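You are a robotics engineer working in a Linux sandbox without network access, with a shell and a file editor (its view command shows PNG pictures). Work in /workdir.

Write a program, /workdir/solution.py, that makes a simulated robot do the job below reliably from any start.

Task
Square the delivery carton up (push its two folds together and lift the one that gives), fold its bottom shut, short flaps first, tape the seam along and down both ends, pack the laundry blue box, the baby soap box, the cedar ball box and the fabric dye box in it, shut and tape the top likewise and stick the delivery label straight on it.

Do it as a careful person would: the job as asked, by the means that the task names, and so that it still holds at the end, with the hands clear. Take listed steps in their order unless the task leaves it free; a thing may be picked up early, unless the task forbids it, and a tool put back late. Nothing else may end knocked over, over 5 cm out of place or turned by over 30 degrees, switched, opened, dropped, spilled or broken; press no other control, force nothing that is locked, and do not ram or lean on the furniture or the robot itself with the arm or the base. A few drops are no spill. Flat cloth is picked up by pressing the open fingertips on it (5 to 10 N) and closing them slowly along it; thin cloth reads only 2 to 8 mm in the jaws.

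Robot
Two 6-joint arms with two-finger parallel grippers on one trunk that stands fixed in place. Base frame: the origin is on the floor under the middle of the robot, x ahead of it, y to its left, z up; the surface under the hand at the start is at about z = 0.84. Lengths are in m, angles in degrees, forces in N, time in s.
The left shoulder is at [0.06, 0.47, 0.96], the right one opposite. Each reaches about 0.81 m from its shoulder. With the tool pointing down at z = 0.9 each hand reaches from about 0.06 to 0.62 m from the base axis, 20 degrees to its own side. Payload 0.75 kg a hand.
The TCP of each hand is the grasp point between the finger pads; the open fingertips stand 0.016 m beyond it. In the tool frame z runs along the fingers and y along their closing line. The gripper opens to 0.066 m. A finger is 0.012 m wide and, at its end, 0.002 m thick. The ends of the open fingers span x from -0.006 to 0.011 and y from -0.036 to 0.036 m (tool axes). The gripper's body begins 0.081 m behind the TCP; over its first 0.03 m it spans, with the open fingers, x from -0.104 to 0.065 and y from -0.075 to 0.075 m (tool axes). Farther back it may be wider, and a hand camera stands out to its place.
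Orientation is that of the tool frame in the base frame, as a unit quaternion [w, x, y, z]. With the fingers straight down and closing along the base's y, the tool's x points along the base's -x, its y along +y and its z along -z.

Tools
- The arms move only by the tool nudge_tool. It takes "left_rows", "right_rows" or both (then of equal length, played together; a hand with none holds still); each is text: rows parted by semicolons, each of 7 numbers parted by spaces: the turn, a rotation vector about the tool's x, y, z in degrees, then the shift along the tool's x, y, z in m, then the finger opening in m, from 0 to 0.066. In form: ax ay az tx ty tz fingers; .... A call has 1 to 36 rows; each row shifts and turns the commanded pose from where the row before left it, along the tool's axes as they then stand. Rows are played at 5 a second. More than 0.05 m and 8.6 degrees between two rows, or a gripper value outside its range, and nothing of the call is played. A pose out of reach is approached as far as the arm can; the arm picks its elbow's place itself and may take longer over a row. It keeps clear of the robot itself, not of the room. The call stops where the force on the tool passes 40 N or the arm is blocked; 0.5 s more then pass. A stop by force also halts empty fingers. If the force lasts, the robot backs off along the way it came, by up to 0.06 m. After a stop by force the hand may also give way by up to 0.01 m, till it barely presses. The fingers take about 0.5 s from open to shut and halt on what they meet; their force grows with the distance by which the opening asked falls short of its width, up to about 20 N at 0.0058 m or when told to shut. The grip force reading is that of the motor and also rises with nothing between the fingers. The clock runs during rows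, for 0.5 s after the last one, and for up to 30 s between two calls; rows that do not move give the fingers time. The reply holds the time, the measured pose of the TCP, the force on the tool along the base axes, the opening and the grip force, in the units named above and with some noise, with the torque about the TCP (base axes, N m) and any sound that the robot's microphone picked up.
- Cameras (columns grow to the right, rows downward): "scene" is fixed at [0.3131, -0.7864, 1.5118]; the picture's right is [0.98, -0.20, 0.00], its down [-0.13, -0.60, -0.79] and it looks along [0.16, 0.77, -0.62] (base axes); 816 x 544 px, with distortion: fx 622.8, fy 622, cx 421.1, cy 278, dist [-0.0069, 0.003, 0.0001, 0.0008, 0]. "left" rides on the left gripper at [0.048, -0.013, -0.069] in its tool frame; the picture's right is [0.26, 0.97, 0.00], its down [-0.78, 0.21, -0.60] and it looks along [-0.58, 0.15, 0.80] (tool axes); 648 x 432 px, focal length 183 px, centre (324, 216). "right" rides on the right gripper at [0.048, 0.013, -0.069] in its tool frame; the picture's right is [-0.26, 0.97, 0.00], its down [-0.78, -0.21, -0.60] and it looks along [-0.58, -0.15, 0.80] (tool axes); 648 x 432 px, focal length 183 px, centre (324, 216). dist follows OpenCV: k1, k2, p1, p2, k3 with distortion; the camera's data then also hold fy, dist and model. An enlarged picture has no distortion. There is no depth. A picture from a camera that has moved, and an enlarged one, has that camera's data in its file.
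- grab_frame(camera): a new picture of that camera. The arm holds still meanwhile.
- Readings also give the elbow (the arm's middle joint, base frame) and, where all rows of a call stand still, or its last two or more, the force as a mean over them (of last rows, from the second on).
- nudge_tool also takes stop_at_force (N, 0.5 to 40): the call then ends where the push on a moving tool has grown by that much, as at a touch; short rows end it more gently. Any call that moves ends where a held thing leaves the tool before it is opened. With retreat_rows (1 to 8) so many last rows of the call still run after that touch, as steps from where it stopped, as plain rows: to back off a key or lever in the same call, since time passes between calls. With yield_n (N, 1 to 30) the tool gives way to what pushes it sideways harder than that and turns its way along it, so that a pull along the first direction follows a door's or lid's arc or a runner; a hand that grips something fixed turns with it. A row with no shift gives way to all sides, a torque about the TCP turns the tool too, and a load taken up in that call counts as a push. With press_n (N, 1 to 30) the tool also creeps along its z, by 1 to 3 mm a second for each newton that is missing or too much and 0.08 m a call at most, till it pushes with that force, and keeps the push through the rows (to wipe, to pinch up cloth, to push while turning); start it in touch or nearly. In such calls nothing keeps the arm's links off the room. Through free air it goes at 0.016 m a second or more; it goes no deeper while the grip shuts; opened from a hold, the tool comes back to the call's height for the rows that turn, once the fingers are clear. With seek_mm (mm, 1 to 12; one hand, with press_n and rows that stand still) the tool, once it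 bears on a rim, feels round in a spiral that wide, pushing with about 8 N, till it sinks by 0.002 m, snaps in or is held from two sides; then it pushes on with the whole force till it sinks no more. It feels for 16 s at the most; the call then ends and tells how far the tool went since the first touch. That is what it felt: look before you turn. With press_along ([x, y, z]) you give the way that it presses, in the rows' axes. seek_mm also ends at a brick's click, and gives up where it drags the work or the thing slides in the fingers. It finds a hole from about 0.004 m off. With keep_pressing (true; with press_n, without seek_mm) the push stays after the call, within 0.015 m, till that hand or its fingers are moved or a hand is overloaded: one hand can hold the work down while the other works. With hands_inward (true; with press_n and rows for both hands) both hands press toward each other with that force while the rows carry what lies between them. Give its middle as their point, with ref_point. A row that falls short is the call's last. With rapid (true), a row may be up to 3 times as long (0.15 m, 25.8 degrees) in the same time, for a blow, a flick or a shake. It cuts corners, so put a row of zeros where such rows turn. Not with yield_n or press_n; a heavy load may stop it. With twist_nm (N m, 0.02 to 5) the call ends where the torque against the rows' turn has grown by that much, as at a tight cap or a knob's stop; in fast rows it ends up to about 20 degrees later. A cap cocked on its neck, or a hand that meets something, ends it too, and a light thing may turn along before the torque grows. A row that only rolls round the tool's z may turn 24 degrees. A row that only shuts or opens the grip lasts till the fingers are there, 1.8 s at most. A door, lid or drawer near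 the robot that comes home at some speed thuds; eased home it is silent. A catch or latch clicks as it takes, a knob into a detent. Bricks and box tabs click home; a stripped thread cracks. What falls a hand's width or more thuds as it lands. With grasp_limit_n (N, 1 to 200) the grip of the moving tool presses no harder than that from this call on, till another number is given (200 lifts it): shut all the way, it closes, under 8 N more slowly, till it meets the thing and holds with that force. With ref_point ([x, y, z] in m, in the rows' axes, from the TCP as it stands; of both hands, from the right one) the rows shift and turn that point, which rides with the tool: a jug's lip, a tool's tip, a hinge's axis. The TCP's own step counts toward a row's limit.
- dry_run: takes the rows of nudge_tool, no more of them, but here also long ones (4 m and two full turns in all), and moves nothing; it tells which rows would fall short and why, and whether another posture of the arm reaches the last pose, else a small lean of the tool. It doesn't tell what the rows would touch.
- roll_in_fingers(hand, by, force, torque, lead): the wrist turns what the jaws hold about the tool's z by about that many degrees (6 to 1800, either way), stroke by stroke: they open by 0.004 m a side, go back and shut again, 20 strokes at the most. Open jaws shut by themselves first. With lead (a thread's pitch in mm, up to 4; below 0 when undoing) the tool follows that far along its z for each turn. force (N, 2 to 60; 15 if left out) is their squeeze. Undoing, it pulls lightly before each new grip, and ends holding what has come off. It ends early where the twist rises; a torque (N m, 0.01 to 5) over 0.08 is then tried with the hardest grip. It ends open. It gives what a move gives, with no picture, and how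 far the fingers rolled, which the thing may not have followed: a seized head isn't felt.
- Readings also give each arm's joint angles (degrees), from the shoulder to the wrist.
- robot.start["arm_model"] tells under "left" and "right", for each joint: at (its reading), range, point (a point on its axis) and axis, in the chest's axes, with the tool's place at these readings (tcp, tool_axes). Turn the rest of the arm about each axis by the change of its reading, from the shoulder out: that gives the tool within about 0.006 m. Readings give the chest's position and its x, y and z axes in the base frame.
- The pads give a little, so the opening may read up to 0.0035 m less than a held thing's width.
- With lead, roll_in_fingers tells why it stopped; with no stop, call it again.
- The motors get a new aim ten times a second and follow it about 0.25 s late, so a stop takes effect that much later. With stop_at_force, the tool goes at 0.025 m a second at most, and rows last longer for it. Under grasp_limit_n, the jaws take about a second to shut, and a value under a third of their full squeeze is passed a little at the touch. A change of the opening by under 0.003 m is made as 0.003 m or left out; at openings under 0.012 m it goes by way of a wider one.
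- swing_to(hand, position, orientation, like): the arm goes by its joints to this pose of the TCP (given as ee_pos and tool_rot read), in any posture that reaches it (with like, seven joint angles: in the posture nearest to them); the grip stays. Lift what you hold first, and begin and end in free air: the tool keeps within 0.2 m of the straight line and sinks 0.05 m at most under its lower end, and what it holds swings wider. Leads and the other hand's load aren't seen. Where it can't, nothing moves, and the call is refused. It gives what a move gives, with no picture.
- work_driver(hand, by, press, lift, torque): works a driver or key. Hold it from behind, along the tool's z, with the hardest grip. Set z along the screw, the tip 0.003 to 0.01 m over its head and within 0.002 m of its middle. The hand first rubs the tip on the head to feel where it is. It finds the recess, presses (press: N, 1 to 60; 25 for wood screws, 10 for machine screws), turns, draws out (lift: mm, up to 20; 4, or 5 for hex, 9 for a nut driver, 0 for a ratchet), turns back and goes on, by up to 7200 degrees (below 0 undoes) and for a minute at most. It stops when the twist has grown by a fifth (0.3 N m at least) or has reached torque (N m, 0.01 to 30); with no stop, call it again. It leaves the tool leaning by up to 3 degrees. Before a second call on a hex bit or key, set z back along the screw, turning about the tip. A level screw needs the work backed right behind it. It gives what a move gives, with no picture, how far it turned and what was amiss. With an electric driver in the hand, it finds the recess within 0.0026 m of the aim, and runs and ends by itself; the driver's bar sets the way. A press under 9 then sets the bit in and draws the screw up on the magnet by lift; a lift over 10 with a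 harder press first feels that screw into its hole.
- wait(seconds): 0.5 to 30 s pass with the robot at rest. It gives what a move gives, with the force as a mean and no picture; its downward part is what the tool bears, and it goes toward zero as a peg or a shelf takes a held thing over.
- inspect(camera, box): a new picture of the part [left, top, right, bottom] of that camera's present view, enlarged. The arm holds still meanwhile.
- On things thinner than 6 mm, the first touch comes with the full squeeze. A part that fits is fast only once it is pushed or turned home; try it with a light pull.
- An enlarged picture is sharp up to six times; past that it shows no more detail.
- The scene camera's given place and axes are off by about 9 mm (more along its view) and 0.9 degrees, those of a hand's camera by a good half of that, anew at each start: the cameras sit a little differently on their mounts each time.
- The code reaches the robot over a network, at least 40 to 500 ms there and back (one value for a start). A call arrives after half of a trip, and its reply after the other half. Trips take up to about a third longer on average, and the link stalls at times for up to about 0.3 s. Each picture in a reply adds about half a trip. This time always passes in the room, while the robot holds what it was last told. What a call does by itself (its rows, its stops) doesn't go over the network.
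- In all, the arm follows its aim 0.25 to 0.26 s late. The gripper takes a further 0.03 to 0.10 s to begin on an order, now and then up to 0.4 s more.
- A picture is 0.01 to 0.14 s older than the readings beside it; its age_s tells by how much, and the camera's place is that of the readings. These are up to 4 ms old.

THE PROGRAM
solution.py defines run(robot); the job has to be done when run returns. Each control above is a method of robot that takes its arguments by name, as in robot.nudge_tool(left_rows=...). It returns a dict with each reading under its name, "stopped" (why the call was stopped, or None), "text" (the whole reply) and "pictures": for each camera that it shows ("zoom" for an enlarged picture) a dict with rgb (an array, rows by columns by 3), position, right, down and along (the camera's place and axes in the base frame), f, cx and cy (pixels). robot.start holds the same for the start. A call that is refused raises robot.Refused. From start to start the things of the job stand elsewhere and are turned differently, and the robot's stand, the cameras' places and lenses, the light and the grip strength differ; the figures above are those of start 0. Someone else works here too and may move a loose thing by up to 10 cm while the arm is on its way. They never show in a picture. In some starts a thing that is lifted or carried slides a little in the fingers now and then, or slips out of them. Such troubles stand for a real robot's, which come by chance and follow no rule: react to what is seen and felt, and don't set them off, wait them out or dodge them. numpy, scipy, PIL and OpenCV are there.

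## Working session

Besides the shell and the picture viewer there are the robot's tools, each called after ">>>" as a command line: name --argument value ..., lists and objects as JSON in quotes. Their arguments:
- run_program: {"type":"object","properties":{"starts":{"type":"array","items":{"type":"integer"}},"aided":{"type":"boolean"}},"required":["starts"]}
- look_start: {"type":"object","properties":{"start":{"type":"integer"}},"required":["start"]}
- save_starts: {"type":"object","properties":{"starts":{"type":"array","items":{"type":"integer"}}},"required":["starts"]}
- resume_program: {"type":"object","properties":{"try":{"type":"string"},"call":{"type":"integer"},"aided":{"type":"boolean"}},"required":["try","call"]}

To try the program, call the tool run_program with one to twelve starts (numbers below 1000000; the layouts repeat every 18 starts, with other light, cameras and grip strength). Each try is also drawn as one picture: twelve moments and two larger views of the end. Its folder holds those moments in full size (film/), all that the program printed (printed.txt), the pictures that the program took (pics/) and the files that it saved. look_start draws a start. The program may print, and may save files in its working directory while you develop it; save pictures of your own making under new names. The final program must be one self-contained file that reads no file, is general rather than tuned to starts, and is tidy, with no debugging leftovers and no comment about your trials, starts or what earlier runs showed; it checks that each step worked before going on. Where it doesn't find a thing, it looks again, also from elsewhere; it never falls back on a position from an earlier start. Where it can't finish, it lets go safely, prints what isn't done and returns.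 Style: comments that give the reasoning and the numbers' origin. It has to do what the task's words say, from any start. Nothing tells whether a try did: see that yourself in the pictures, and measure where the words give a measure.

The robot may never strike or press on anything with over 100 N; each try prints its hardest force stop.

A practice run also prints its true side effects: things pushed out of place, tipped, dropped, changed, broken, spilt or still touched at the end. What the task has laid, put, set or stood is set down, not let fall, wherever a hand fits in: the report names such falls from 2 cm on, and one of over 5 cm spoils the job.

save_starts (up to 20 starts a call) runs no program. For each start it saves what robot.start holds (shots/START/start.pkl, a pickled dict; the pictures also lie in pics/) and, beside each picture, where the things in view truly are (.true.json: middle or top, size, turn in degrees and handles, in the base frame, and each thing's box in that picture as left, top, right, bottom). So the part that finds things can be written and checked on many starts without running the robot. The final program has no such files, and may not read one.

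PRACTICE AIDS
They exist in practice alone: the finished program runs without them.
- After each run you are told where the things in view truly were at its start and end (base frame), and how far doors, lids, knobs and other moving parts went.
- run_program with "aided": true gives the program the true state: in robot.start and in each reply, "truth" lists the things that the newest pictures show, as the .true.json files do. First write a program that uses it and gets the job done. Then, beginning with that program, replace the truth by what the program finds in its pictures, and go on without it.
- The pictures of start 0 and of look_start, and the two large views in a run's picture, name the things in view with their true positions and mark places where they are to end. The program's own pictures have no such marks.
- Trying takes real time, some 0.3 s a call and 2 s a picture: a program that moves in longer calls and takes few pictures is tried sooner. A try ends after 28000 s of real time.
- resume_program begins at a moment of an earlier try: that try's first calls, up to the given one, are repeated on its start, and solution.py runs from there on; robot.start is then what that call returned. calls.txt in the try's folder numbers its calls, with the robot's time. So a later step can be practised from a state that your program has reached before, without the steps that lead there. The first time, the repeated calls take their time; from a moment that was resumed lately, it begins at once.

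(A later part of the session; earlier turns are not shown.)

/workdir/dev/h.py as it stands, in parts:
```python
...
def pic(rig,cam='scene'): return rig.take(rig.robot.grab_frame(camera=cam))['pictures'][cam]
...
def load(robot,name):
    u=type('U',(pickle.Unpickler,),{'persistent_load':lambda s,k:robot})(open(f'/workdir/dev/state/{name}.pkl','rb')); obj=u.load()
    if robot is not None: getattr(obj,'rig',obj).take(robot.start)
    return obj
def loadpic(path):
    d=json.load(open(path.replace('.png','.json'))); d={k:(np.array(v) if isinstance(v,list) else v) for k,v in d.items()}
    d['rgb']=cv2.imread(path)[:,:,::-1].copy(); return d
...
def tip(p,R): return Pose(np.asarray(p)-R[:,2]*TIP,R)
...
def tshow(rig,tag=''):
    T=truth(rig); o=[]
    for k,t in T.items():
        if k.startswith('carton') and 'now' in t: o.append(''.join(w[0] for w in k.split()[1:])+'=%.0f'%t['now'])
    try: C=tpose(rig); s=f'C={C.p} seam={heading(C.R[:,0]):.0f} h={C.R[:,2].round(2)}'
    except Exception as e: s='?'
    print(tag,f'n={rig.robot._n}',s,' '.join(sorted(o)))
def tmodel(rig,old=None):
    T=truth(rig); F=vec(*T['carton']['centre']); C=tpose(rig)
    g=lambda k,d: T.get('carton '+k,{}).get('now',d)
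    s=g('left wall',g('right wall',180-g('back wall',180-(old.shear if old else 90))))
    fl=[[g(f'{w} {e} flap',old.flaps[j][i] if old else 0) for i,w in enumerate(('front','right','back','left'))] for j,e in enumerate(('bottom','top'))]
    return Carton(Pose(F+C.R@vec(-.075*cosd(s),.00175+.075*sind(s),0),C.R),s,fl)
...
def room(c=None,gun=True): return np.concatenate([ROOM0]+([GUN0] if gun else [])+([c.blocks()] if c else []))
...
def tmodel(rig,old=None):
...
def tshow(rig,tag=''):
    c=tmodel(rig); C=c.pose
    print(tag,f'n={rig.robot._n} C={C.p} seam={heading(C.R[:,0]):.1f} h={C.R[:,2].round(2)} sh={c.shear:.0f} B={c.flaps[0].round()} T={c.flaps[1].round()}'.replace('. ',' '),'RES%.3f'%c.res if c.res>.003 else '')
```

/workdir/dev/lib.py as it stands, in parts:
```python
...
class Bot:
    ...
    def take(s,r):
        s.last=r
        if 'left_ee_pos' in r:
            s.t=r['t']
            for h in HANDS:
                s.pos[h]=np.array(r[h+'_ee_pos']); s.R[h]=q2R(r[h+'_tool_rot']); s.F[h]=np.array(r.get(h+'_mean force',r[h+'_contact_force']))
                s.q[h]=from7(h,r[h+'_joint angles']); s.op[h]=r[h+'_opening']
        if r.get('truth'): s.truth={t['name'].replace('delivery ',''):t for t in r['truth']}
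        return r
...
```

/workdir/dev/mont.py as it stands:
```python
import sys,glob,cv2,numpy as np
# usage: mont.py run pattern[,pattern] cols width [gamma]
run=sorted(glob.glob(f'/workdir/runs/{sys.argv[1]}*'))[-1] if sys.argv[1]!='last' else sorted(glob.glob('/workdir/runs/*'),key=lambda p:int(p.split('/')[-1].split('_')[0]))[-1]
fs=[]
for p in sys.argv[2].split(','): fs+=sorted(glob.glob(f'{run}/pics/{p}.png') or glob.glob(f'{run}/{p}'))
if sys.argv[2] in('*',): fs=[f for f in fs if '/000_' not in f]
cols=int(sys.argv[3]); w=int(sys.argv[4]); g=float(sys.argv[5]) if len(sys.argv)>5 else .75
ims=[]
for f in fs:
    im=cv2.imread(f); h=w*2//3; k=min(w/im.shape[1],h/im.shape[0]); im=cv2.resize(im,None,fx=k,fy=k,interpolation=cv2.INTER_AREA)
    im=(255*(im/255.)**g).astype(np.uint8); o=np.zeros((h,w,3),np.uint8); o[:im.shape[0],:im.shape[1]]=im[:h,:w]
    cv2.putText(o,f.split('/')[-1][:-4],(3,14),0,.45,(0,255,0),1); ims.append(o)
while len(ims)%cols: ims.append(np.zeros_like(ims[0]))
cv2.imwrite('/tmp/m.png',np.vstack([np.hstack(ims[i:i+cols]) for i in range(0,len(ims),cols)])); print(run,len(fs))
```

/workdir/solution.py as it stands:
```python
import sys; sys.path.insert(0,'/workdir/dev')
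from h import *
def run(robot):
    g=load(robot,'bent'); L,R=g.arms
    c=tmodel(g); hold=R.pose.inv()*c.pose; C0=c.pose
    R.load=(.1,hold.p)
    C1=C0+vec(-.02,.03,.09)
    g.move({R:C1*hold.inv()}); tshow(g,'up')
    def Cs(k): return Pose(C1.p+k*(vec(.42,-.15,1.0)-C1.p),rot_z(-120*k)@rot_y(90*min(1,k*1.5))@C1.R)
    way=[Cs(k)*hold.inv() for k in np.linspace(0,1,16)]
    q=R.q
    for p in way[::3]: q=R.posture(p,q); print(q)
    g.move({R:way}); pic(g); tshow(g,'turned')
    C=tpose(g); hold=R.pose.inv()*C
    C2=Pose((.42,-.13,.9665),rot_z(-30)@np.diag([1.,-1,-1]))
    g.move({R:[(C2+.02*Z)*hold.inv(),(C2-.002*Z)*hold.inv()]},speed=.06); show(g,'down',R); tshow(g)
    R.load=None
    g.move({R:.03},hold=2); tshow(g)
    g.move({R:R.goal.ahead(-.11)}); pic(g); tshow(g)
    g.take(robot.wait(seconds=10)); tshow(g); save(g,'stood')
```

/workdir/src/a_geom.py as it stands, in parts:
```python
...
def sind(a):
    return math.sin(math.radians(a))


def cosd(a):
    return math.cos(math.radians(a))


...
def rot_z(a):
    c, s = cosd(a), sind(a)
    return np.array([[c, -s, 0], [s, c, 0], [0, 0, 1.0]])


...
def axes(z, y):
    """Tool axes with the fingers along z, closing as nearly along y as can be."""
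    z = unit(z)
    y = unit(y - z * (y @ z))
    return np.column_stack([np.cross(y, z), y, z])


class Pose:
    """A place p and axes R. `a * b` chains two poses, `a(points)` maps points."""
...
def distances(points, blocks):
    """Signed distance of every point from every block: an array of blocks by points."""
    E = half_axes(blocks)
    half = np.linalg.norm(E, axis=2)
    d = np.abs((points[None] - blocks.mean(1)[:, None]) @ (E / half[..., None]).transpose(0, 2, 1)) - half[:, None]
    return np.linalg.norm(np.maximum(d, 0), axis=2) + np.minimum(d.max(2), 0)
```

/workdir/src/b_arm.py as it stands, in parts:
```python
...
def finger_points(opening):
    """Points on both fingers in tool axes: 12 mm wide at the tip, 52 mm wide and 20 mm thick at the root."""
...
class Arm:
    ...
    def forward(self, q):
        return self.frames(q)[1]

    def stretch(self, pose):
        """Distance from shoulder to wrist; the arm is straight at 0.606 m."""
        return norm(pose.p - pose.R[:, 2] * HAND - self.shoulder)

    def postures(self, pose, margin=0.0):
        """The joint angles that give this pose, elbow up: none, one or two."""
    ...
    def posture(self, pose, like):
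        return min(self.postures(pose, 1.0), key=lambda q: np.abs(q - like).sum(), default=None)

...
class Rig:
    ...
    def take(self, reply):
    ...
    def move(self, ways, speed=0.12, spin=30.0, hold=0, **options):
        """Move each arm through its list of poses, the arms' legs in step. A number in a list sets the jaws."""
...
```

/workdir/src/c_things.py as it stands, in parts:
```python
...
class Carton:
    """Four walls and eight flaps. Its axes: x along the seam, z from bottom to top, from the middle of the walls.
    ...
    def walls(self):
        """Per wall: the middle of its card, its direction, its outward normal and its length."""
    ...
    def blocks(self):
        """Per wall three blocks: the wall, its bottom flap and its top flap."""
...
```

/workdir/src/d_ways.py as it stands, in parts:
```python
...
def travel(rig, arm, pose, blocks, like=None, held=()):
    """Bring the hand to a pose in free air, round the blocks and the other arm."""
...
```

View /tmp/m.png

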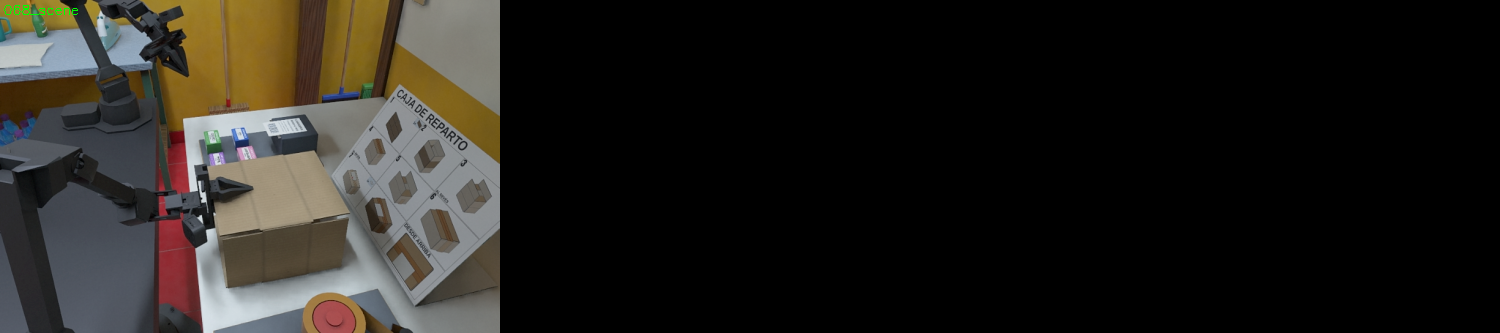

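```bash
cd /workdir; python3 - <<'E'
s=open('/workdir/solution.py').read()
a=s.index("    def Cs(k)"); b=s.index("    g.move({R:way})")
s=s[:a]+'''    C2=Pose((.42,-.13,1.02),rot_z(-30)@np.diag([1.,-1,-1]))
    q1=R.posture(C2*hold.inv(),R.q)
    way=[R.forward(q) for q in np.linspace(R.q_goal,q1,14)]
    print([round(Carton(p*hold,90).blocks()[...,2].min(),3) for p in way]); print([round(Carton(p*hold,90).blocks()[...,0].max(),3) for p in way])
'''+s[b:]
open('/workdir/solution.py','w').write(s)
E
```

```text
(no output)
```

>>> resume_program --try "030_start0" --call 49 --aided true

```text
start 0: the program ran to its end; ended at 99 s after 8 calls; force stops 0; side effects: none; picture: runs/033_start0/film.png
truly, at the start (base frame, m): laundry blue box middle [0.439, 0.193, 0.869], turned -89.0 degrees; delivery carton inside top [0.4, -0.115, 0.918], turned -90.0 degrees; baby soap box middle [0.442, 0.083, 0.868], turned -89.0 degrees; cedar ball box middle [0.354, 0.191, 0.87], turned -89.0 degrees; fabric dye box middle [0.357, 0.081, 0.867], turned -89.0 degrees; delivery label middle [0.566, 0.141, 0.926], turned -89.0 degrees; delivery carton left bottom flap middle [0.36, -0.08, 0.848], turned to 0.0 degrees (shut 90.0, open 0.0); goods board middle [0.486, 0.139, 0.845], turned -89.0 degrees; delivery carton front bottom flap middle [0.356, -0.115, 0.842], turned to 0.0 degrees (shut 90.0, open 0.0); delivery carton left wall middle [0.445, -0.08, 0.848], turned to 2.0 degrees (shut 90.0, open 0.0); delivery carton back bottom flap middle [0.356, -0.265, 0.851], turned to 0.0 degrees (shut 90.0, open 0.0); label feeder middle [0.592, 0.142, 0.888], turned -89.0 degrees; delivery carton right bottom flap middle [0.36, -0.3, 0.844], turned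 to -0.0 degrees (shut 90.0, open 0.0); delivery carton back wall middle [0.445, -0.265, 0.851], turned to 178.0 degrees (shut 90.0, open 0.0); delivery carton left top flap middle [0.53, -0.08, 0.848], turned to 0.0 degrees (shut 90.0, open 0.0); delivery carton front top flap middle [0.534, -0.115, 0.842], turned to 0.0 degrees (shut 90.0, open 0.0)
truly, at the end (base frame, m): delivery carton middle [0.471, -0.071, 0.966], turned 150.0 degrees; laundry blue box middle [0.439, 0.193, 0.869], turned -89.0 degrees; delivery carton inside top [0.433, -0.138, 1.011], turned 150.0 degrees; baby soap box middle [0.442, 0.084, 0.868], turned -88.0 degrees; cedar ball box middle [0.354, 0.191, 0.87], turned -89.0 degrees; fabric dye box middle [0.357, 0.081, 0.867], turned -89.0 degrees; delivery label middle [0.566, 0.141, 0.926], turned -89.0 degrees; delivery carton back bottom flap middle [0.369, -0.184, 1.055], turned to 1.1 degrees (shut 90.0, open 0.0); delivery carton right bottom flap middle [0.323, -0.072, 1.051], turned to -0.0 degrees (shut 90.0, open 0.0); delivery carton back wall middle [0.368, -0.185, 0.966], turned to 102.7 degrees (shut 90.0, open 0.0); delivery carton left bottom flap middle [0.517, -0.184, 1.051], turned to -0.0 degrees (shut 90.0, open 0.0); delivery carton front bottom flap middle [0.471, -0.071, 1.055], turned to 0.4 degrees (shut 90.0, open 0.0); delivery carton right wall middle [0.323, -0.072, 0.966], turned to 77.3 degrees (shut 90.0, open 0.0); delivery carton left wall middle [0.517, -0.184, 0.966], turned to 77.3 degrees (shut 90.0, open 0.0); delivery carton back top flap middle [0.368, -0.186, 0.878], turned to -1.6 degrees (shut 90.0, open 0.0); delivery carton right top flap middle [0.323, -0.072, 0.882], turned to 0.7 degrees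 (shut 90.0, open 0.0)
truly, parts that move: delivery carton left bottom flap turns from 90 (shut) to 0 (open) degrees: 0 at the start, 0 to 0 on the way, -0 at the end; delivery carton front bottom flap turns from 90 (shut) to 0 (open) degrees: 0 at the start, 0 to 0.4 on the way, 0.4 at the end; delivery carton left wall turns from 90 (shut) to 0 (open) degrees: 2 at the start, 2 to 91.5 on the way, 77.3 at the end; delivery carton back bottom flap turns from 90 (shut) to 0 (open) degrees: 0 at the start, 0 to 1.1 on the way, 1.1 at the end; delivery carton right bottom flap turns from 90 (shut) to 0 (open) degrees: -0 at the start, -0 to -0 on the way, -0 at the end; delivery carton back wall turns from 90 (shut) to 0 (open) degrees: 178 at the start, 88.5 to 178 on the way, 102.7 at the end; delivery carton left top flap turns from 90 (shut) to 0 (open) degrees: 0 at the start, 0 to 1.2 on the way, 0.7 at the end; delivery carton front top flap turns from 90 (shut) to 0 (open) degrees: 0 at the start, 0 to 0 on the way, 0 at the end
up n=2 C=[ 0.429 -0.168  1.008] seam=90.7 h=[1   0.01 0  ] sh=88 B=[ 0 -0  1 -0.] T=[ 0  0 -1  1.] 
[np.float64(0.929), np.float64(0.904), np.float64(0.877), np.float64(0.852), np.float64(0.829), np.float64(0.81), np.float64(0.797), np.float64(0.789), np.float64(0.788), np.float64(0.795), np.float64(0.808), np.float64(0.83), np.float64(0.858), np.float64(0.894)]
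[np.float64(0.558), np.float64(0.583), np.float64(0.603), np.float64(0.615), np.float64(0.619), np.float64(0.617), np.float64(0.611), np.float64(0.608), np.float64(0.602), np.float64(0.594), np.float64(0.584), np.float64(0.574), np.float64(0.564), np.float64(0.556)]
turned n=4 C=[ 0.433 -0.141  1.017] seam=-30.0 h=[-0   -0.02 -1  ] sh=77 B=[ 0 -0  1 -0.] T=[ 0  0 -1  1.] 
down n=5 r p=[ 0.371 -0.188 1.024] err=[-0.3 1.6 2.1] F=[ 8. 6. 11.] op=0.0029
 n=5 C=[ 0.42  -0.128  0.966] seam=-29.8 h=[ 0 -0 -1.] sh=77 B=[ 0 -0  1 -0.] T=[ 0  0 -1  1.] 
 n=6 C=[ 0.42  -0.128  0.966] seam=-29.8 h=[-0 -0 -1.] sh=77 B=[ 0 -0  1 -0.] T=[ 0  0 -2  1.] 
 n=8 C=[ 0.42  -0.128  0.966] seam=-29.8 h=[-0 -0 -1.] sh=77 B=[ 0 -0  1 -0.] T=[ 0  0 -2  1.] 
 n=9 C=[ 0.42  -0.128  0.966] seam=-29.8 h=[-0 -0 -1.] sh=77 B=[ 0 -0  1 -0.] T=[ 0  0 -2  1.] 
saved stood 033_start0 call 9
```

```bash
cd /workdir; tail -1 runs/033*/calls.txt; python3 dev/mont.py last '*' 3 500 0.8
```

```text
57 98.8 s wait
/workdir/runs/033_start0 3
```

View /tmp/m.png

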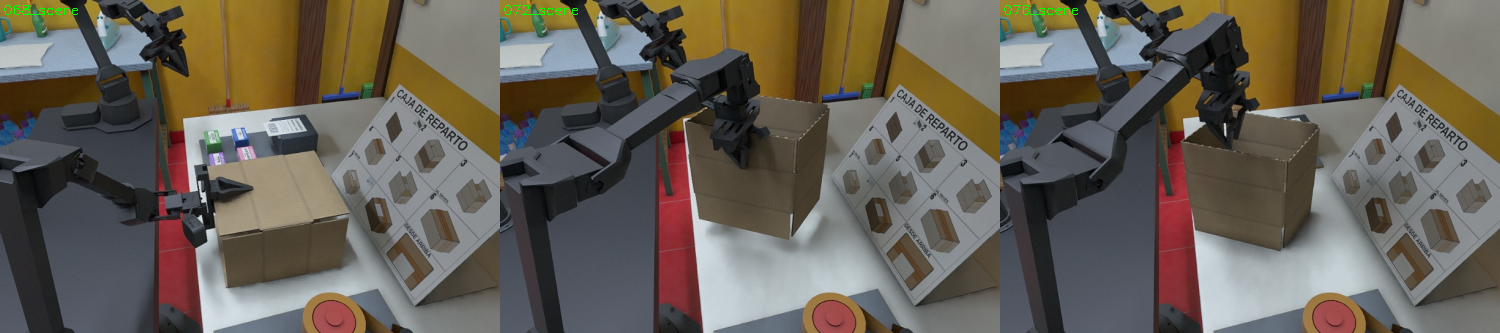

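```bash
cd /workdir; cat >> dev/h.py <<'E'
def flap_point(c,i,end,ang,r,along=0):
    m,t,o,_=list(c.walls())[i]; up=Z if end else -Z
    return c.pose(m+t*along+up*HINGE[i%2]+(up*cosd(ang)-o*sind(ang))*r+(o*cosd(ang)+up*sind(ang))*CARD/2)
E
cat > solution.py <<'E'
import sys; sys.path.insert(0,'/workdir/dev')
from h import *
def run(robot):
    g=load(robot,'stood'); L,R=g.arms
    c=tmodel(g); RR=axes(-Z,c.pose.R[:,0])
    if RR[1,0]<0: RR=axes(-Z,-c.pose.R[:,0])
    def at(a,r=.055): return tip(flap_point(c,3,0,a,r),RR)
    out=c.pose.R[:,0]
    travel(g,R,at(0)+out*.02+.04*Z,room(c)); g.move({R:(at(0)+out*.02,0.)})
    a0=0
    for a1,back,t in ((20,0,0),(45,0,0),(70,0,0),(90,10,0),(90,10,15),(115,20,0),(135,40,0)):
        g.move({R:[at(a) for a in np.arange(a0,a1+1,5)]},speed=.08); tshow(g,f'at {a1}')
        if t: g.take(robot.wait(seconds=t))
        if a1 in(45,135) or t: pic(g)
        g.move({R:[at(a) for a in np.arange(a1,back-1,-5)]},speed=.12,hold=3); tshow(g,'  back'); a0=back
    pic(g); g.take(robot.wait(seconds=20)); tshow(g,'later')
E
```

```text
(no output)
```

>>> resume_program --try "033_start0" --call 57 --aided true

```text
start 0: the program crashed; ended at 99 s after 0 calls; force stops 0; side effects: none; picture: runs/034_start0/film.png
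truly, at the start (base frame, m): laundry blue box middle [0.439, 0.193, 0.869], turned -89.0 degrees; delivery carton inside top [0.4, -0.115, 0.918], turned -90.0 degrees; baby soap box middle [0.442, 0.083, 0.868], turned -89.0 degrees; cedar ball box middle [0.354, 0.191, 0.87], turned -89.0 degrees; fabric dye box middle [0.357, 0.081, 0.867], turned -89.0 degrees; delivery label middle [0.566, 0.141, 0.926], turned -89.0 degrees; delivery carton left bottom flap middle [0.36, -0.08, 0.848], turned to 0.0 degrees (shut 90.0, open 0.0); goods board middle [0.486, 0.139, 0.845], turned -89.0 degrees; delivery carton front bottom flap middle [0.356, -0.115, 0.842], turned to 0.0 degrees (shut 90.0, open 0.0); delivery carton left wall middle [0.445, -0.08, 0.848], turned to 2.0 degrees (shut 90.0, open 0.0); delivery carton back bottom flap middle [0.356, -0.265, 0.851], turned to 0.0 degrees (shut 90.0, open 0.0); label feeder middle [0.592, 0.142, 0.888], turned -89.0 degrees; delivery carton right bottom flap middle [0.36, -0.3, 0.844], turned to -0.0 degrees (shut 90.0, open 0.0); delivery carton back wall middle [0.445, -0.265, 0.851], turned to 178.0 degrees (shut 90.0, open 0.0); delivery carton left top flap middle [0.53, -0.08, 0.848], turned to 0.0 degrees (shut 90.0, open 0.0); delivery carton front top flap middle [0.534, -0.115, 0.842], turned to 0.0 degrees (shut 90.0, open 0.0)
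truly, at the end (base frame, m): delivery carton middle [0.471, -0.071, 0.966], turned 150.0 degrees; laundry blue box middle [0.439, 0.193, 0.869], turned -89.0 degrees; delivery carton inside top [0.433, -0.138, 1.011], turned 150.0 degrees; baby soap box middle [0.442, 0.084, 0.868], turned -88.0 degrees; cedar ball box middle [0.354, 0.191, 0.87], turned -89.0 degrees; fabric dye box middle [0.357, 0.081, 0.867], turned -89.0 degrees; delivery label middle [0.566, 0.141, 0.926], turned -89.0 degrees; delivery carton back bottom flap middle [0.369, -0.184, 1.055], turned to 1.1 degrees (shut 90.0, open 0.0); delivery carton right bottom flap middle [0.323, -0.072, 1.051], turned to -0.0 degrees (shut 90.0, open 0.0); delivery carton back wall middle [0.368, -0.185, 0.966], turned to 102.7 degrees (shut 90.0, open 0.0); delivery carton left bottom flap middle [0.517, -0.184, 1.051], turned to -0.0 degrees (shut 90.0, open 0.0); delivery carton front bottom flap middle [0.471, -0.071, 1.055], turned to 0.4 degrees (shut 90.0, open 0.0); delivery carton right wall middle [0.323, -0.072, 0.966], turned to 77.3 degrees (shut 90.0, open 0.0); delivery carton left wall middle [0.517, -0.184, 0.966], turned to 77.3 degrees (shut 90.0, open 0.0); delivery carton back top flap middle [0.368, -0.186, 0.878], turned to -1.6 degrees (shut 90.0, open 0.0); delivery carton right top flap middle [0.323, -0.072, 0.882], turned to 0.7 degrees (shut 90.0, open 0.0)
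truly, parts that move: delivery carton left bottom flap turns from 90 (shut) to 0 (open) degrees: 0 at the start, 0 to 0 on the way, -0 at the end; delivery carton front bottom flap turns from 90 (shut) to 0 (open) degrees: 0 at the start, 0 to 0.4 on the way, 0.4 at the end; delivery carton left wall turns from 90 (shut) to 0 (open) degrees: 2 at the start, 2 to 91.5 on the way, 77.3 at the end; delivery carton back bottom flap turns from 90 (shut) to 0 (open) degrees: 0 at the start, 0 to 1.1 on the way, 1.1 at the end; delivery carton right bottom flap turns from 90 (shut) to 0 (open) degrees: -0 at the start, -0 to -0 on the way, -0 at the end; delivery carton back wall turns from 90 (shut) to 0 (open) degrees: 178 at the start, 88.5 to 178 on the way, 102.7 at the end; delivery carton left top flap turns from 90 (shut) to 0 (open) degrees: 0 at the start, 0 to 1.2 on the way, 1.2 at the end; delivery carton front top flap turns from 90 (shut) to 0 (open) degrees: 0 at the start, 0 to 0 on the way, 0 at the end
Traceback (most recent call last):
  File "solution.py", line 9, in run
    travel(g,R,at(0)+out*.02+.04*Z,room(c)); g.move({R:(at(0)+out*.02,0.)})
    ~~~~~~^^^^^^^^^^^^^^^^^^^^^^^^^^^^^^^^^
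  File "/workdir/src/d_ways.py", line 75, in travel
    raise Trouble(f'the {arm.name} hand has no free way to {pose.p.round(3)}')
a_geom.Trouble: the right hand has no free way to [ 0.535 -0.195  1.124]
```

```bash
cd /workdir; python3 dev/mont.py last '*' 3 500 0.8
```

```text
Traceback (most recent call last):
  File "/workdir/dev/mont.py", line 10, in <module>
    im=cv2.imread(f); h=w*2//3; k=min(w/im.shape[1],h/im.shape[0]); im=cv2.resize(im,None,fx=k,fy=k,interpolation=cv2.INTER_AREA)
                                        ^^^^^^^^
AttributeError: 'NoneType' object has no attribute 'shape'
```

View /tmp/m.png

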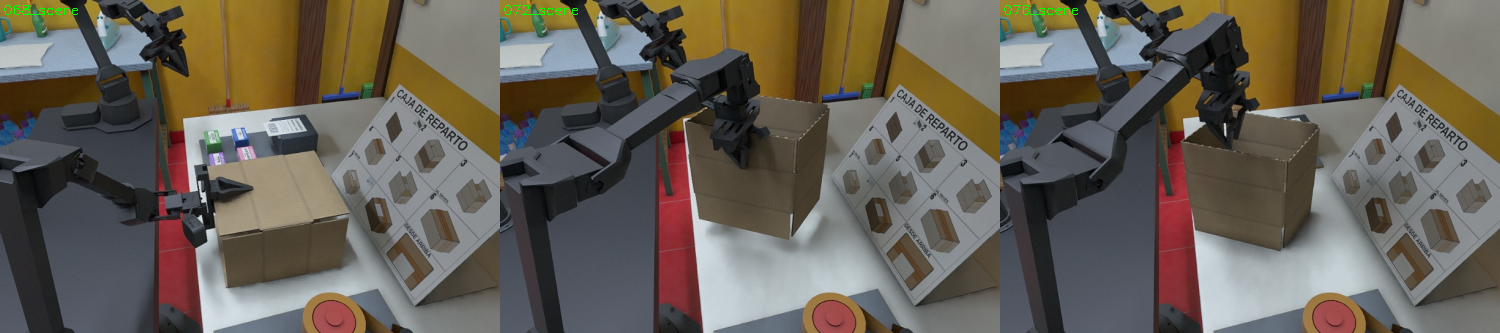

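```bash
cd /workdir; cat > dev/dry.py <<'E'
"""kinematic dry run of solution.py from a saved state: catches reach errors; prints nothing of the program unless -v"""
import sys,io,contextlib,traceback; sys.path.insert(0,'/workdir/dev')
import h; from h import *
class Robot:
    _n=0; start={}
    class Refused(Exception): pass
    def __getattr__(s,k):
        if k.startswith('__'): raise AttributeError(k)
        def f(**kw):
            s._n+=1; return {'stopped':None,'text':'','pictures':{c:h._scene for c in('scene','left','right','zoom')},'dry':1}
        return f
h._scene=loadpic('/workdir/start0/pics/000_scene.png')
_take=Rig.take; last={}
def take(s,r):
    if 'left_ee_pos' in r: return _take(s,r)
    r=dict(r,truth=s.reply.get('truth')); s.reply=r
    for a in s.arms: a.q=a.q_goal; a.pose=a.goal; a.read=a.q-a.error; a.opening=a.grip
    last['g']=s; return r
Rig.take=take
_swing=Rig.swing
def swing(s,*a,**k): _swing(s,*a,**k); take(s,s.reply)
Rig.swing=swing
h.save=lambda *a,**k:None
ns={}; buf=io.StringIO()
try:
    with contextlib.redirect_stdout(sys.stdout if '-v' in sys.argv else buf):
        exec(compile(open('/workdir/solution.py').read(),'solution.py','exec'),ns); ns['run'](Robot())
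    print('dry ok')
except Exception as e:
    tb=[f for f in traceback.extract_tb(e.__traceback__)]
    print('DRY FAIL',repr(e),[(f.filename.split('/')[-1],f.lineno) for f in tb[1:]])
    if last: print([a.q.round() for a in last['g'].arms])
E
python3 - <<'E'
s=open('/workdir/solution.py').read()
s=s.replace("RR=axes(-Z,c.pose.R[:,0])\n    if RR[1,0]<0: RR=axes(-Z,-c.pose.R[:,0])","RR=aim(70,62)")
open('/workdir/solution.py','w').write(s)
E
python3 dev/dry.py
```

```text
dry ok
```

>>> resume_program --try "033_start0" --call 57 --aided true

```text
start 0: the program crashed; ended at 169 s after 19 calls; force stops 1, the hardest at 40 N; side effects: pc carton left bottom is still touched; picture: runs/035_start0/film.png
truly, at the start (base frame, m): laundry blue box middle [0.439, 0.193, 0.869], turned -89.0 degrees; delivery carton inside top [0.4, -0.115, 0.918], turned -90.0 degrees; baby soap box middle [0.442, 0.083, 0.868], turned -89.0 degrees; cedar ball box middle [0.354, 0.191, 0.87], turned -89.0 degrees; fabric dye box middle [0.357, 0.081, 0.867], turned -89.0 degrees; delivery label middle [0.566, 0.141, 0.926], turned -89.0 degrees; delivery carton left bottom flap middle [0.36, -0.08, 0.848], turned to 0.0 degrees (shut 90.0, open 0.0); goods board middle [0.486, 0.139, 0.845], turned -89.0 degrees; delivery carton front bottom flap middle [0.356, -0.115, 0.842], turned to 0.0 degrees (shut 90.0, open 0.0); delivery carton left wall middle [0.445, -0.08, 0.848], turned to 2.0 degrees (shut 90.0, open 0.0); delivery carton back bottom flap middle [0.356, -0.265, 0.851], turned to 0.0 degrees (shut 90.0, open 0.0); label feeder middle [0.592, 0.142, 0.888], turned -89.0 degrees; delivery carton right bottom flap middle [0.36, -0.3, 0.844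], turned to -0.0 degrees (shut 90.0, open 0.0); delivery carton back wall middle [0.445, -0.265, 0.851], turned to 178.0 degrees (shut 90.0, open 0.0); delivery carton left top flap middle [0.53, -0.08, 0.848], turned to 0.0 degrees (shut 90.0, open 0.0); delivery carton front top flap middle [0.534, -0.115, 0.842], turned to 0.0 degrees (shut 90.0, open 0.0)
truly, at the end (base frame, m): delivery carton middle [0.4, -0.02, 0.968], turned 155.0 degrees; laundry blue box middle [0.439, 0.193, 0.869], turned -89.0 degrees; delivery carton inside top [0.368, -0.089, 1.012], turned 155.0 degrees; baby soap box middle [0.442, 0.084, 0.868], turned -88.0 degrees; cedar ball box middle [0.354, 0.191, 0.87], turned -89.0 degrees; fabric dye box middle [0.357, 0.081, 0.867], turned -89.0 degrees; delivery label middle [0.566, 0.141, 0.926], turned -89.0 degrees; delivery carton left bottom flap middle [0.458, -0.132, 1.051], turned to -0.4 degrees (shut 90.0, open 0.0); delivery carton left wall middle [0.457, -0.131, 0.966], turned to 80.1 degrees (shut 90.0, open 0.0); delivery carton front bottom flap middle [0.401, -0.02, 1.057], turned to -0.0 degrees (shut 90.0, open 0.0); delivery carton left top flap middle [0.456, -0.13, 0.881], turned to 0.7 degrees (shut 90.0, open 0.0); delivery carton back bottom flap middle [0.313, -0.146, 1.057], turned to 0.0 degrees (shut 90.0, open 0.0); delivery carton back wall middle [0.312, -0.146, 0.968], turned to 99.9 degrees (shut 90.0, open 0.0); delivery carton front top flap middle [0.399, -0.02, 0.879], turned to 1.7 degrees (shut 90.0, open 0.0); delivery carton back top flap middle [0.312, -0.145, 0.879], turned to 0.2 degrees (shut 90.0, open 0.0); delivery carton right bottom flap middle [0.256, -0.035, 1.054], turned to -0.0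 degrees (shut 90.0, open 0.0)
truly, parts that move: delivery carton left bottom flap turns from 90 (shut) to 0 (open) degrees: 0 at the start, -0.4 to 3.2 on the way, -0.4 at the end; delivery carton front bottom flap turns from 90 (shut) to 0 (open) degrees: 0 at the start, 0 to 0.4 on the way, -0 at the end; delivery carton left wall turns from 90 (shut) to 0 (open) degrees: 2 at the start, 2 to 80.1 on the way, 80.1 at the end; delivery carton back bottom flap turns from 90 (shut) to 0 (open) degrees: 0 at the start, 0 to 1.1 on the way, 0 at the end; delivery carton right bottom flap turns from 90 (shut) to 0 (open) degrees: -0 at the start, -0 to -0 on the way, -0 at the end; delivery carton back wall turns from 90 (shut) to 0 (open) degrees: 178 at the start, 99.9 to 178 on the way, 99.9 at the end; delivery carton left top flap turns from 90 (shut) to 0 (open) degrees: 0 at the start, 0 to 0.7 on the way, 0.7 at the end; delivery carton front top flap turns from 90 (shut) to 0 (open) degrees: 0 at the start, 0 to 1.9 on the way, 1.7 at the end
at 20 n=5 C=[ 0.402 -0.115  0.966] seam=-29.2 h=[-0 -0 -1.] sh=77 B=[ 0 -0  1  2.] T=[ 1  1 -1  1.] 
  back n=6 C=[ 0.402 -0.115  0.966] seam=-29.1 h=[ 0 -0 -1.] sh=77 B=[ 0 -0  1  2.] T=[ 1  1 -1  1.] 
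at 45 n=7 C=[ 0.382 -0.099  0.966] seam=-27.8 h=[-0  0 -1.] sh=77 B=[ 0 -0  1  2.] T=[ 1  1 -1  1.] 
  back n=9 C=[ 0.382 -0.098  0.966] seam=-27.7 h=[-0  0 -1.] sh=77 B=[ 0 -0  1  1.] T=[ 1  1 -1  1.] 
at 70 n=10 C=[ 0.368 -0.086  0.966] seam=-26.5 h=[ 0 -0 -1.] sh=77 B=[ 0 -0  1  2.] T=[ 1  1 -1  1.] 
  back n=11 C=[ 0.368 -0.086  0.966] seam=-26.6 h=[ 0  0 -1.] sh=77 B=[ 0 -0  1  1.] T=[ 1  1 -1  1.] 
at 90 n=12 C=[ 0.362 -0.082  0.966] seam=-26.3 h=[ 0  0 -1.] sh=77 B=[ 0 -0  0  2.] T=[ 1  1 -1  1.] 
  back n=13 C=[ 0.361 -0.082  0.966] seam=-26.5 h=[ 0 -0 -1.] sh=77 B=[ 0 -0  0  2.] T=[ 1  1 -1  1.] 
at 90 n=14 C=[ 0.361 -0.082  0.966] seam=-26.5 h=[ 0  0 -1.] sh=78 B=[ 0 -0  0  2.] T=[ 1  1 -0  1.] 
  back n=17 C=[ 0.36  -0.082  0.966] seam=-26.7 h=[ 0 -0 -1.] sh=78 B=[ 0 -0  0  2.] T=[ 1  1 -0  1.] 
at 115 n=18 C=[ 0.362 -0.083  0.968] seam=-26.7 h=[-0.01  0.01 -1  ] sh=78 B=[ 0 -0  0  3.] T=[ 2  1 -0  1.] 
  back n=19 C=[ 0.359 -0.083  0.966] seam=-26.7 h=[ 0 -0 -1.] sh=78 B=[ 0 -0  0  1.] T=[ 1  1 -0  1.] 
Traceback (most recent call last):
  File "solution.py", line 11, in run
    g.move({R:[at(a) for a in np.arange(a0,a1+1,5)]},speed=.08); tshow(g,f'at {a1}')
    ~~~~~~^^^^^^^^^^^^^^^^^^^^^^^^^^^^^^^^^^^^^^^^^^^^^^^^^^^^^
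  File "/workdir/src/b_arm.py", line 243, in move
    raise Trouble(f'a move was stopped: {reply["stopped"]}')
a_geom.Trouble: a move was stopped: stopped in row 23 (right hand): the force on the tool passed its limit at 40 N (the readings are from after the stop); the commanded pose is now the measured one
```

```bash
cd /workdir; python3 dev/mont.py last '*' 3 500 0.8
```

```text
/workdir/runs/035_start0 2
```

View /tmp/m.png

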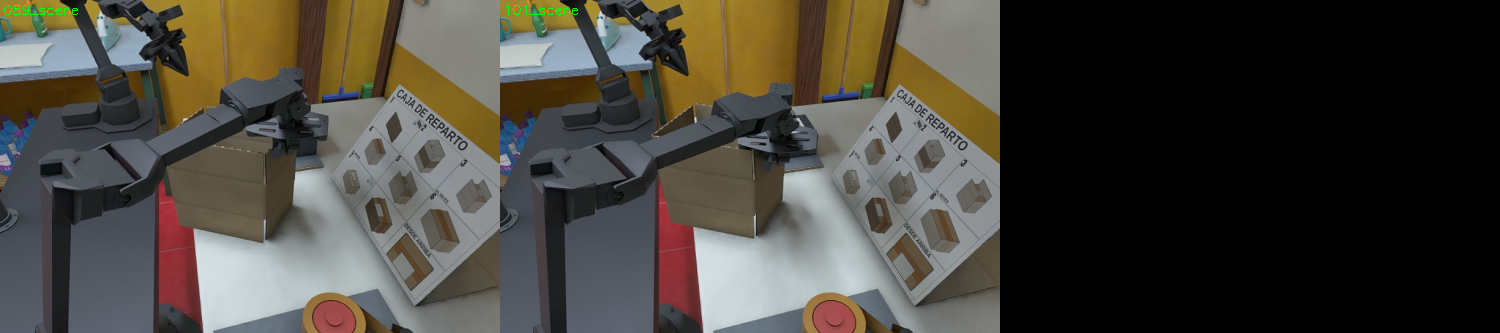

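```bash
cd /workdir; cat >> dev/h.py <<'E'
def best_aim(arm,stages,azs,dips,rolls,opening=0,top=4,smax=.585):
    """stages: list of (tip point, blocks for body, blocks for fingers)"""
    out=[]; F=finger_points(opening); F=F[F[:,2]<0]
    for az,dip,roll in itertools.product(azs,dips,rolls):
        Rr=aim(az,dip,roll); P=[tip(p,Rr) for p,_,_ in stages]
        if max(arm.stretch(p) for p in P)>smax: continue
        qs=arm.postures(P[0],8)
        qs=[q for q in qs if all((lambda r: r is not None and np.abs(r-q).max()<45 and abs(r[4])>12)(arm.posture(p,q)) for p in P)]
        if not qs: continue
        gap=min(min(distances(p(arm.body),b).min(),distances(p(F),f).min()+.004) for p,(_,b,f) in zip(P,stages))
        out.append((round(float(gap),4),int(az),int(dip),int(roll),qs[0].round()))
    out.sort(key=lambda t:-t[0]); return out[:top]
E
cat > /tmp/t.py <<'E'
import sys; sys.path.insert(0,'/workdir/dev')
from h import *
g=load(None,'stood'); L,R=g.arms; c=tmodel(g); c.shear=88
for a,i in((L,1),(R,3)):
    st=[]
    for ang,r in((0,.05),(30,.045),(60,.04),(90,.035),(120,.03),(145,.03)):
        d=Carton(c.pose,c.shear); d.flaps[0,[1,3]]=ang; B=d.blocks()
        st.append((flap_point(d,i,0,ang,r),B,np.delete(B,3*i+1,0)))
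    for o in best_aim(a,st,range(-90,30,15) if a is L else range(30,200,15),range(40,91,10),range(-180,180,15),top=6): print(o)
E
python3 /tmp/t.py
```

```text
(0.0058, -30, 50, -180, array([-73.,  28.,  56.,  29.,  68., 132.]))
(0.0053, -45, 50, 75, array([-70.,  23.,  64.,  19.,  57.,  45.]))
(0.0052, -45, 50, -105, array([ -70.,   23.,   64.,   19.,   57., -135.]))
(0.0051, -60, 50, -120, array([ -65.,   21.,   67.,    4.,   52., -127.]))
(0.0049, -30, 50, -90, array([ -73.,   28.,   56.,   29.,   68., -138.]))
(0.0048, -60, 50, 60, array([-65.,  21.,  67.,   4.,  52.,  53.]))
(0.0029, 105, 40, 135, array([14., 34., 51., 50., 94., 48.]))
(0.0028, 75, 50, 120, array([20., 18., 72., 35., 69., 58.]))
(0.0027, 105, 50, 120, array([17., 36., 43., 40., 97., 39.]))
(0.0023, 90, 50, 120, array([18., 25., 60., 38., 82., 47.]))
(0.0021, 30, 70, 150, array([ 32.,  23.,  57.,  -1.,  80., 152.]))
(0.0021, 45, 70, 60, array([30., 23., 56.,  5., 81., 45.]))
```

```bash
cd /workdir; cat > solution.py <<'E'
import sys; sys.path.insert(0,'/workdir/dev')
from h import *
def run(robot):
    g=load(robot,'stood'); L,R=g.arms
    c=tmodel(g); RR={L:aim(-45,52,75),R:aim(60,62,120)}; I={L:1,R:3}
    def at(a,ang):
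        d=Carton(c.pose,np.interp(ang,[10,60],[c.shear,88]))
        return tip(flap_point(d,I[a],0,ang,np.interp(ang,[0,30,90,120],[.055,.05,.035,.03])),RR[a])
    for a in (R,L):
        travel(g,a,at(a,-25)+.05*Z,room(c))
    g.move({a:(at(a,-25),0.) for a in g.arms}); a0=-25
    def go(a0,a1,**k): g.move({a:[at(a,x) for x in np.linspace(a0,a1,2+abs(a1-a0)//6)] for a in g.arms},speed=.08,**k)
    for a1,back,t in ((20,-10,0),(45,-10,0),(70,-5,0),(90,0,0),(90,0,15),(115,15,0),(140,30,0)):
        go(a0,a1); tshow(g,f'at {a1}'); print(L.force,R.force)
        if t: g.take(robot.wait(seconds=t))
        if a1 in(45,140) or t: pic(g)
        go(a1,back,hold=3); tshow(g,'  back'); a0=back
    pic(g); g.take(robot.wait(seconds=20)); tshow(g,'later')
E
python3 dev/dry.py
```

```text
dry ok
```

>>> resume_program --try "033_start0" --call 57 --aided true

```text
start 0: the program crashed; ended at 130 s after 12 calls; force stops 1, the hardest at 40 N; side effects: pc carton front bottom is still touched; picture: runs/036_start0/film.png
truly, at the start (base frame, m): laundry blue box middle [0.439, 0.193, 0.869], turned -89.0 degrees; delivery carton inside top [0.4, -0.115, 0.918], turned -90.0 degrees; baby soap box middle [0.442, 0.083, 0.868], turned -89.0 degrees; cedar ball box middle [0.354, 0.191, 0.87], turned -89.0 degrees; fabric dye box middle [0.357, 0.081, 0.867], turned -89.0 degrees; delivery label middle [0.566, 0.141, 0.926], turned -89.0 degrees; delivery carton left bottom flap middle [0.36, -0.08, 0.848], turned to 0.0 degrees (shut 90.0, open 0.0); goods board middle [0.486, 0.139, 0.845], turned -89.0 degrees; delivery carton front bottom flap middle [0.356, -0.115, 0.842], turned to 0.0 degrees (shut 90.0, open 0.0); delivery carton left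 wall middle [0.445, -0.08, 0.848], turned to 2.0 degrees (shut 90.0, open 0.0); delivery carton back bottom flap middle [0.356, -0.265, 0.851], turned to 0.0 degrees (shut 90.0, open 0.0); label feeder middle [0.592, 0.142, 0.888], turned -89.0 degrees; delivery carton right bottom flap middle [0.36, -0.3, 0.844], turned to -0.0 degrees (shut 90.0, open 0.0); delivery carton back wall middle [0.445, -0.265, 0.851], turned to 178.0 degrees (shut 90.0, open 0.0); delivery carton left top flap middle [0.53, -0.08, 0.848], turned to 0.0 degrees (shut 90.0, open 0.0); delivery carton front top flap middle [0.534, -0.115, 0.842], turned to 0.0 degrees (shut 90.0, open 0.0)
truly, at the end (base frame, m): delivery carton middle [0.359, -0.092, 0.967], turned -164.0 degrees; laundry blue box middle [0.439, 0.193, 0.869], turned -89.0 degrees; delivery carton inside top [0.38, -0.166, 1.011], turned -164.0 degrees; baby soap box middle [0.442, 0.084, 0.868], turned -88.0 degrees; cedar ball box middle [0.354, 0.191, 0.87], turned -89.0 degrees; fabric dye box middle [0.357, 0.081, 0.867], turned -89.0 degrees; delivery label middle [0.566, 0.141, 0.926], turned -89.0 degrees; delivery carton front bottom flap middle [0.359, -0.092, 1.055], turned to -0.4 degrees (shut 90.0, open 0.0); delivery carton left bottom flap middle [0.451, -0.138, 1.051], turned to 2.3 degrees (shut 90.0, open 0.0); delivery carton left wall middle [0.453, -0.138, 0.967], turned to 63.2 degrees (shut 90.0, open 0.0); delivery carton front top flap middle [0.359, -0.092, 0.878], turned to 0.4 degrees (shut 90.0, open 0.0); delivery carton right bottom flap middle [0.238, -0.197, 1.051], turned to 1.3 degrees (shut 90.0, open 0.0); delivery carton back bottom flap middle [0.331, -0.242, 1.055], turned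 to 1.5 degrees (shut 90.0, open 0.0); delivery carton right wall middle [0.237, -0.197, 0.967], turned to 63.2 degrees (shut 90.0, open 0.0); delivery carton back wall middle [0.331, -0.243, 0.966], turned to 116.8 degrees (shut 90.0, open 0.0); delivery carton left top flap middle [0.452, -0.138, 0.882], turned to 0.7 degrees (shut 90.0, open 0.0)
truly, parts that move: delivery carton left bottom flap turns from 90 (shut) to 0 (open) degrees: 0 at the start, 0 to 15 on the way, 2.3 at the end; delivery carton front bottom flap turns from 90 (shut) to 0 (open) degrees: 0 at the start, -3.9 to 0.4 on the way, -0.4 at the end; delivery carton left wall turns from 90 (shut) to 0 (open) degrees: 2 at the start, 2 to 77.3 on the way, 63.2 at the end; delivery carton back bottom flap turns from 90 (shut) to 0 (open) degrees: 0 at the start, -1.6 to 1.6 on the way, 1.5 at the end; delivery carton right bottom flap turns from 90 (shut) to 0 (open) degrees: -0 at the start, -0 to 9.6 on the way, 1.3 at the end; delivery carton back wall turns from 90 (shut) to 0 (open) degrees: 178 at the start, 102.7 to 178 on the way, 116.8 at the end; delivery carton left top flap turns from 90 (shut) to 0 (open) degrees: 0 at the start, 0 to 0.7 on the way, 0.7 at the end; delivery carton front top flap turns from 90 (shut) to 0 (open) degrees: 0 at the start, -0.2 to 1.4 on the way, 0.4 at the end
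at 20 n=6 C=[ 0.406 -0.144  0.966] seam=-19.2 h=[-0  0 -1.] sh=66 B=[-4 10 -2 15.] T=[ 0  1 -2  1.] 
[-9.9 19.1 -0.1] [ 8.9  0.7 -1. ]
  back n=7 C=[ 0.401 -0.142  0.966] seam=-16.6 h=[ 0  0 -1.] sh=63 B=[-2  2 -2  2.] T=[ 0  1 -2  1.] 
at 45 n=8 C=[ 0.39  -0.146  0.966] seam=-2.5 h=[-0  0 -1.] sh=38 B=[-2  1 -1  4.] T=[ 0  1 -2  1.] 
[-0.6 -1.6  5.9] [17.9  6.6  7.2]
  back n=10 C=[ 0.391 -0.147  0.966] seam=1.1 h=[-0  0 -1.] sh=63 B=[-1  1 -1  2.] T=[ 0  1 -2  1.] 
at 70 n=11 C=[ 0.36  -0.166  0.966] seam=16.5 h=[-0  0 -1.] sh=64 B=[-4  1 -1 13.] T=[-0  1 -2  1.] 
[-0.2 -1.1  6. ] [18.6  6.6 16.3]
  back n=12 C=[ 0.349 -0.167  0.966] seam=16.3 h=[ 0  0 -1.] sh=62 B=[-1  1 -1  2.] T=[-0  1 -2  1.] 
Traceback (most recent call last):
  File "solution.py", line 14, in run
    go(a0,a1); tshow(g,f'at {a1}'); print(L.force,R.force)
    ~~^^^^^^^
  File "solution.py", line 12, in go
    def go(a0,a1,**k): g.move({a:[at(a,x) for x in np.linspace(a0,a1,2+abs(a1-a0)//6)] for a in g.arms},speed=.08,**k)
                       ~~~~~~^^^^^^^^^^^^^^^^^^^^^^^^^^^^^^^^^^^^^^^^^^^^^^^^^^^^^^^^^^^^^^^^^^^^^^^^^^^^^^^^^^^^^^^^^
  File "/workdir/src/b_arm.py", line 243, in move
    raise Trouble(f'a move was stopped: {reply["stopped"]}')
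a_geom.Trouble: a move was stopped: stopped in row 17 (right hand): the force on the tool passed its limit at 40 N (the readings are from after the stop); the commanded pose is now the measured one
```

```bash
cd /workdir; python3 dev/mont.py last '*' 3 500 0.8
```

```text
/workdir/runs/036_start0 1
```

View /tmp/m.png

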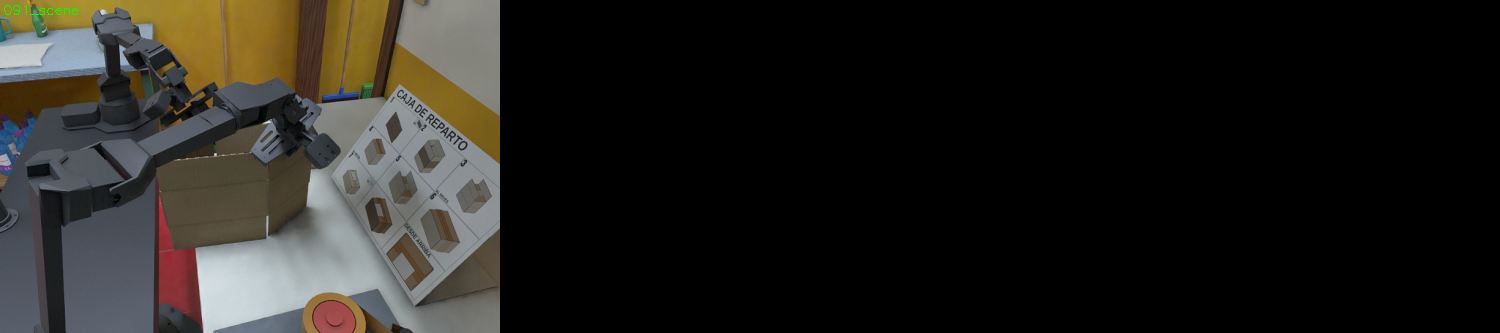

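```bash
cd /workdir; cat > solution.py <<'E'
import sys; sys.path.insert(0,'/workdir/dev')
from h import *
def run(robot):
    g=load(robot,'bent'); L,R=g.arms
    G=R.goal+.004*Z
    def at(s,dz=-.003): return G+vec(0,-.15*cosd(s),.15*(sind(s)-1)+dz)
    def sh(): return '%.1f'%tmodel(g).shear
    def test(tag):
        o=[]
        g.move({R:at(90,.02)},speed=.08); o.append(sh())
        for t in (2,10): g.take(robot.wait(seconds=t)); o.append(sh())
        print(tag,o); g.move({R:at(90)},speed=.06)
    def bend(s,t):
        g.move({R:[at(x) for x in np.linspace(90,s,8)]},speed=.08); m=sh()
        if t: g.take(robot.wait(seconds=t))
        g.move({R:[at(x) for x in np.linspace(s,90,8)]},speed=.08); test(f'bent {m} for {t}')
    test('first')
    for s,t in ((132,0),(132,20),(132,0),(70,0),(50,0),(110,0),(120,0),(132,0)): bend(s,t)
E
python3 dev/dry.py
```

```text
dry ok
```

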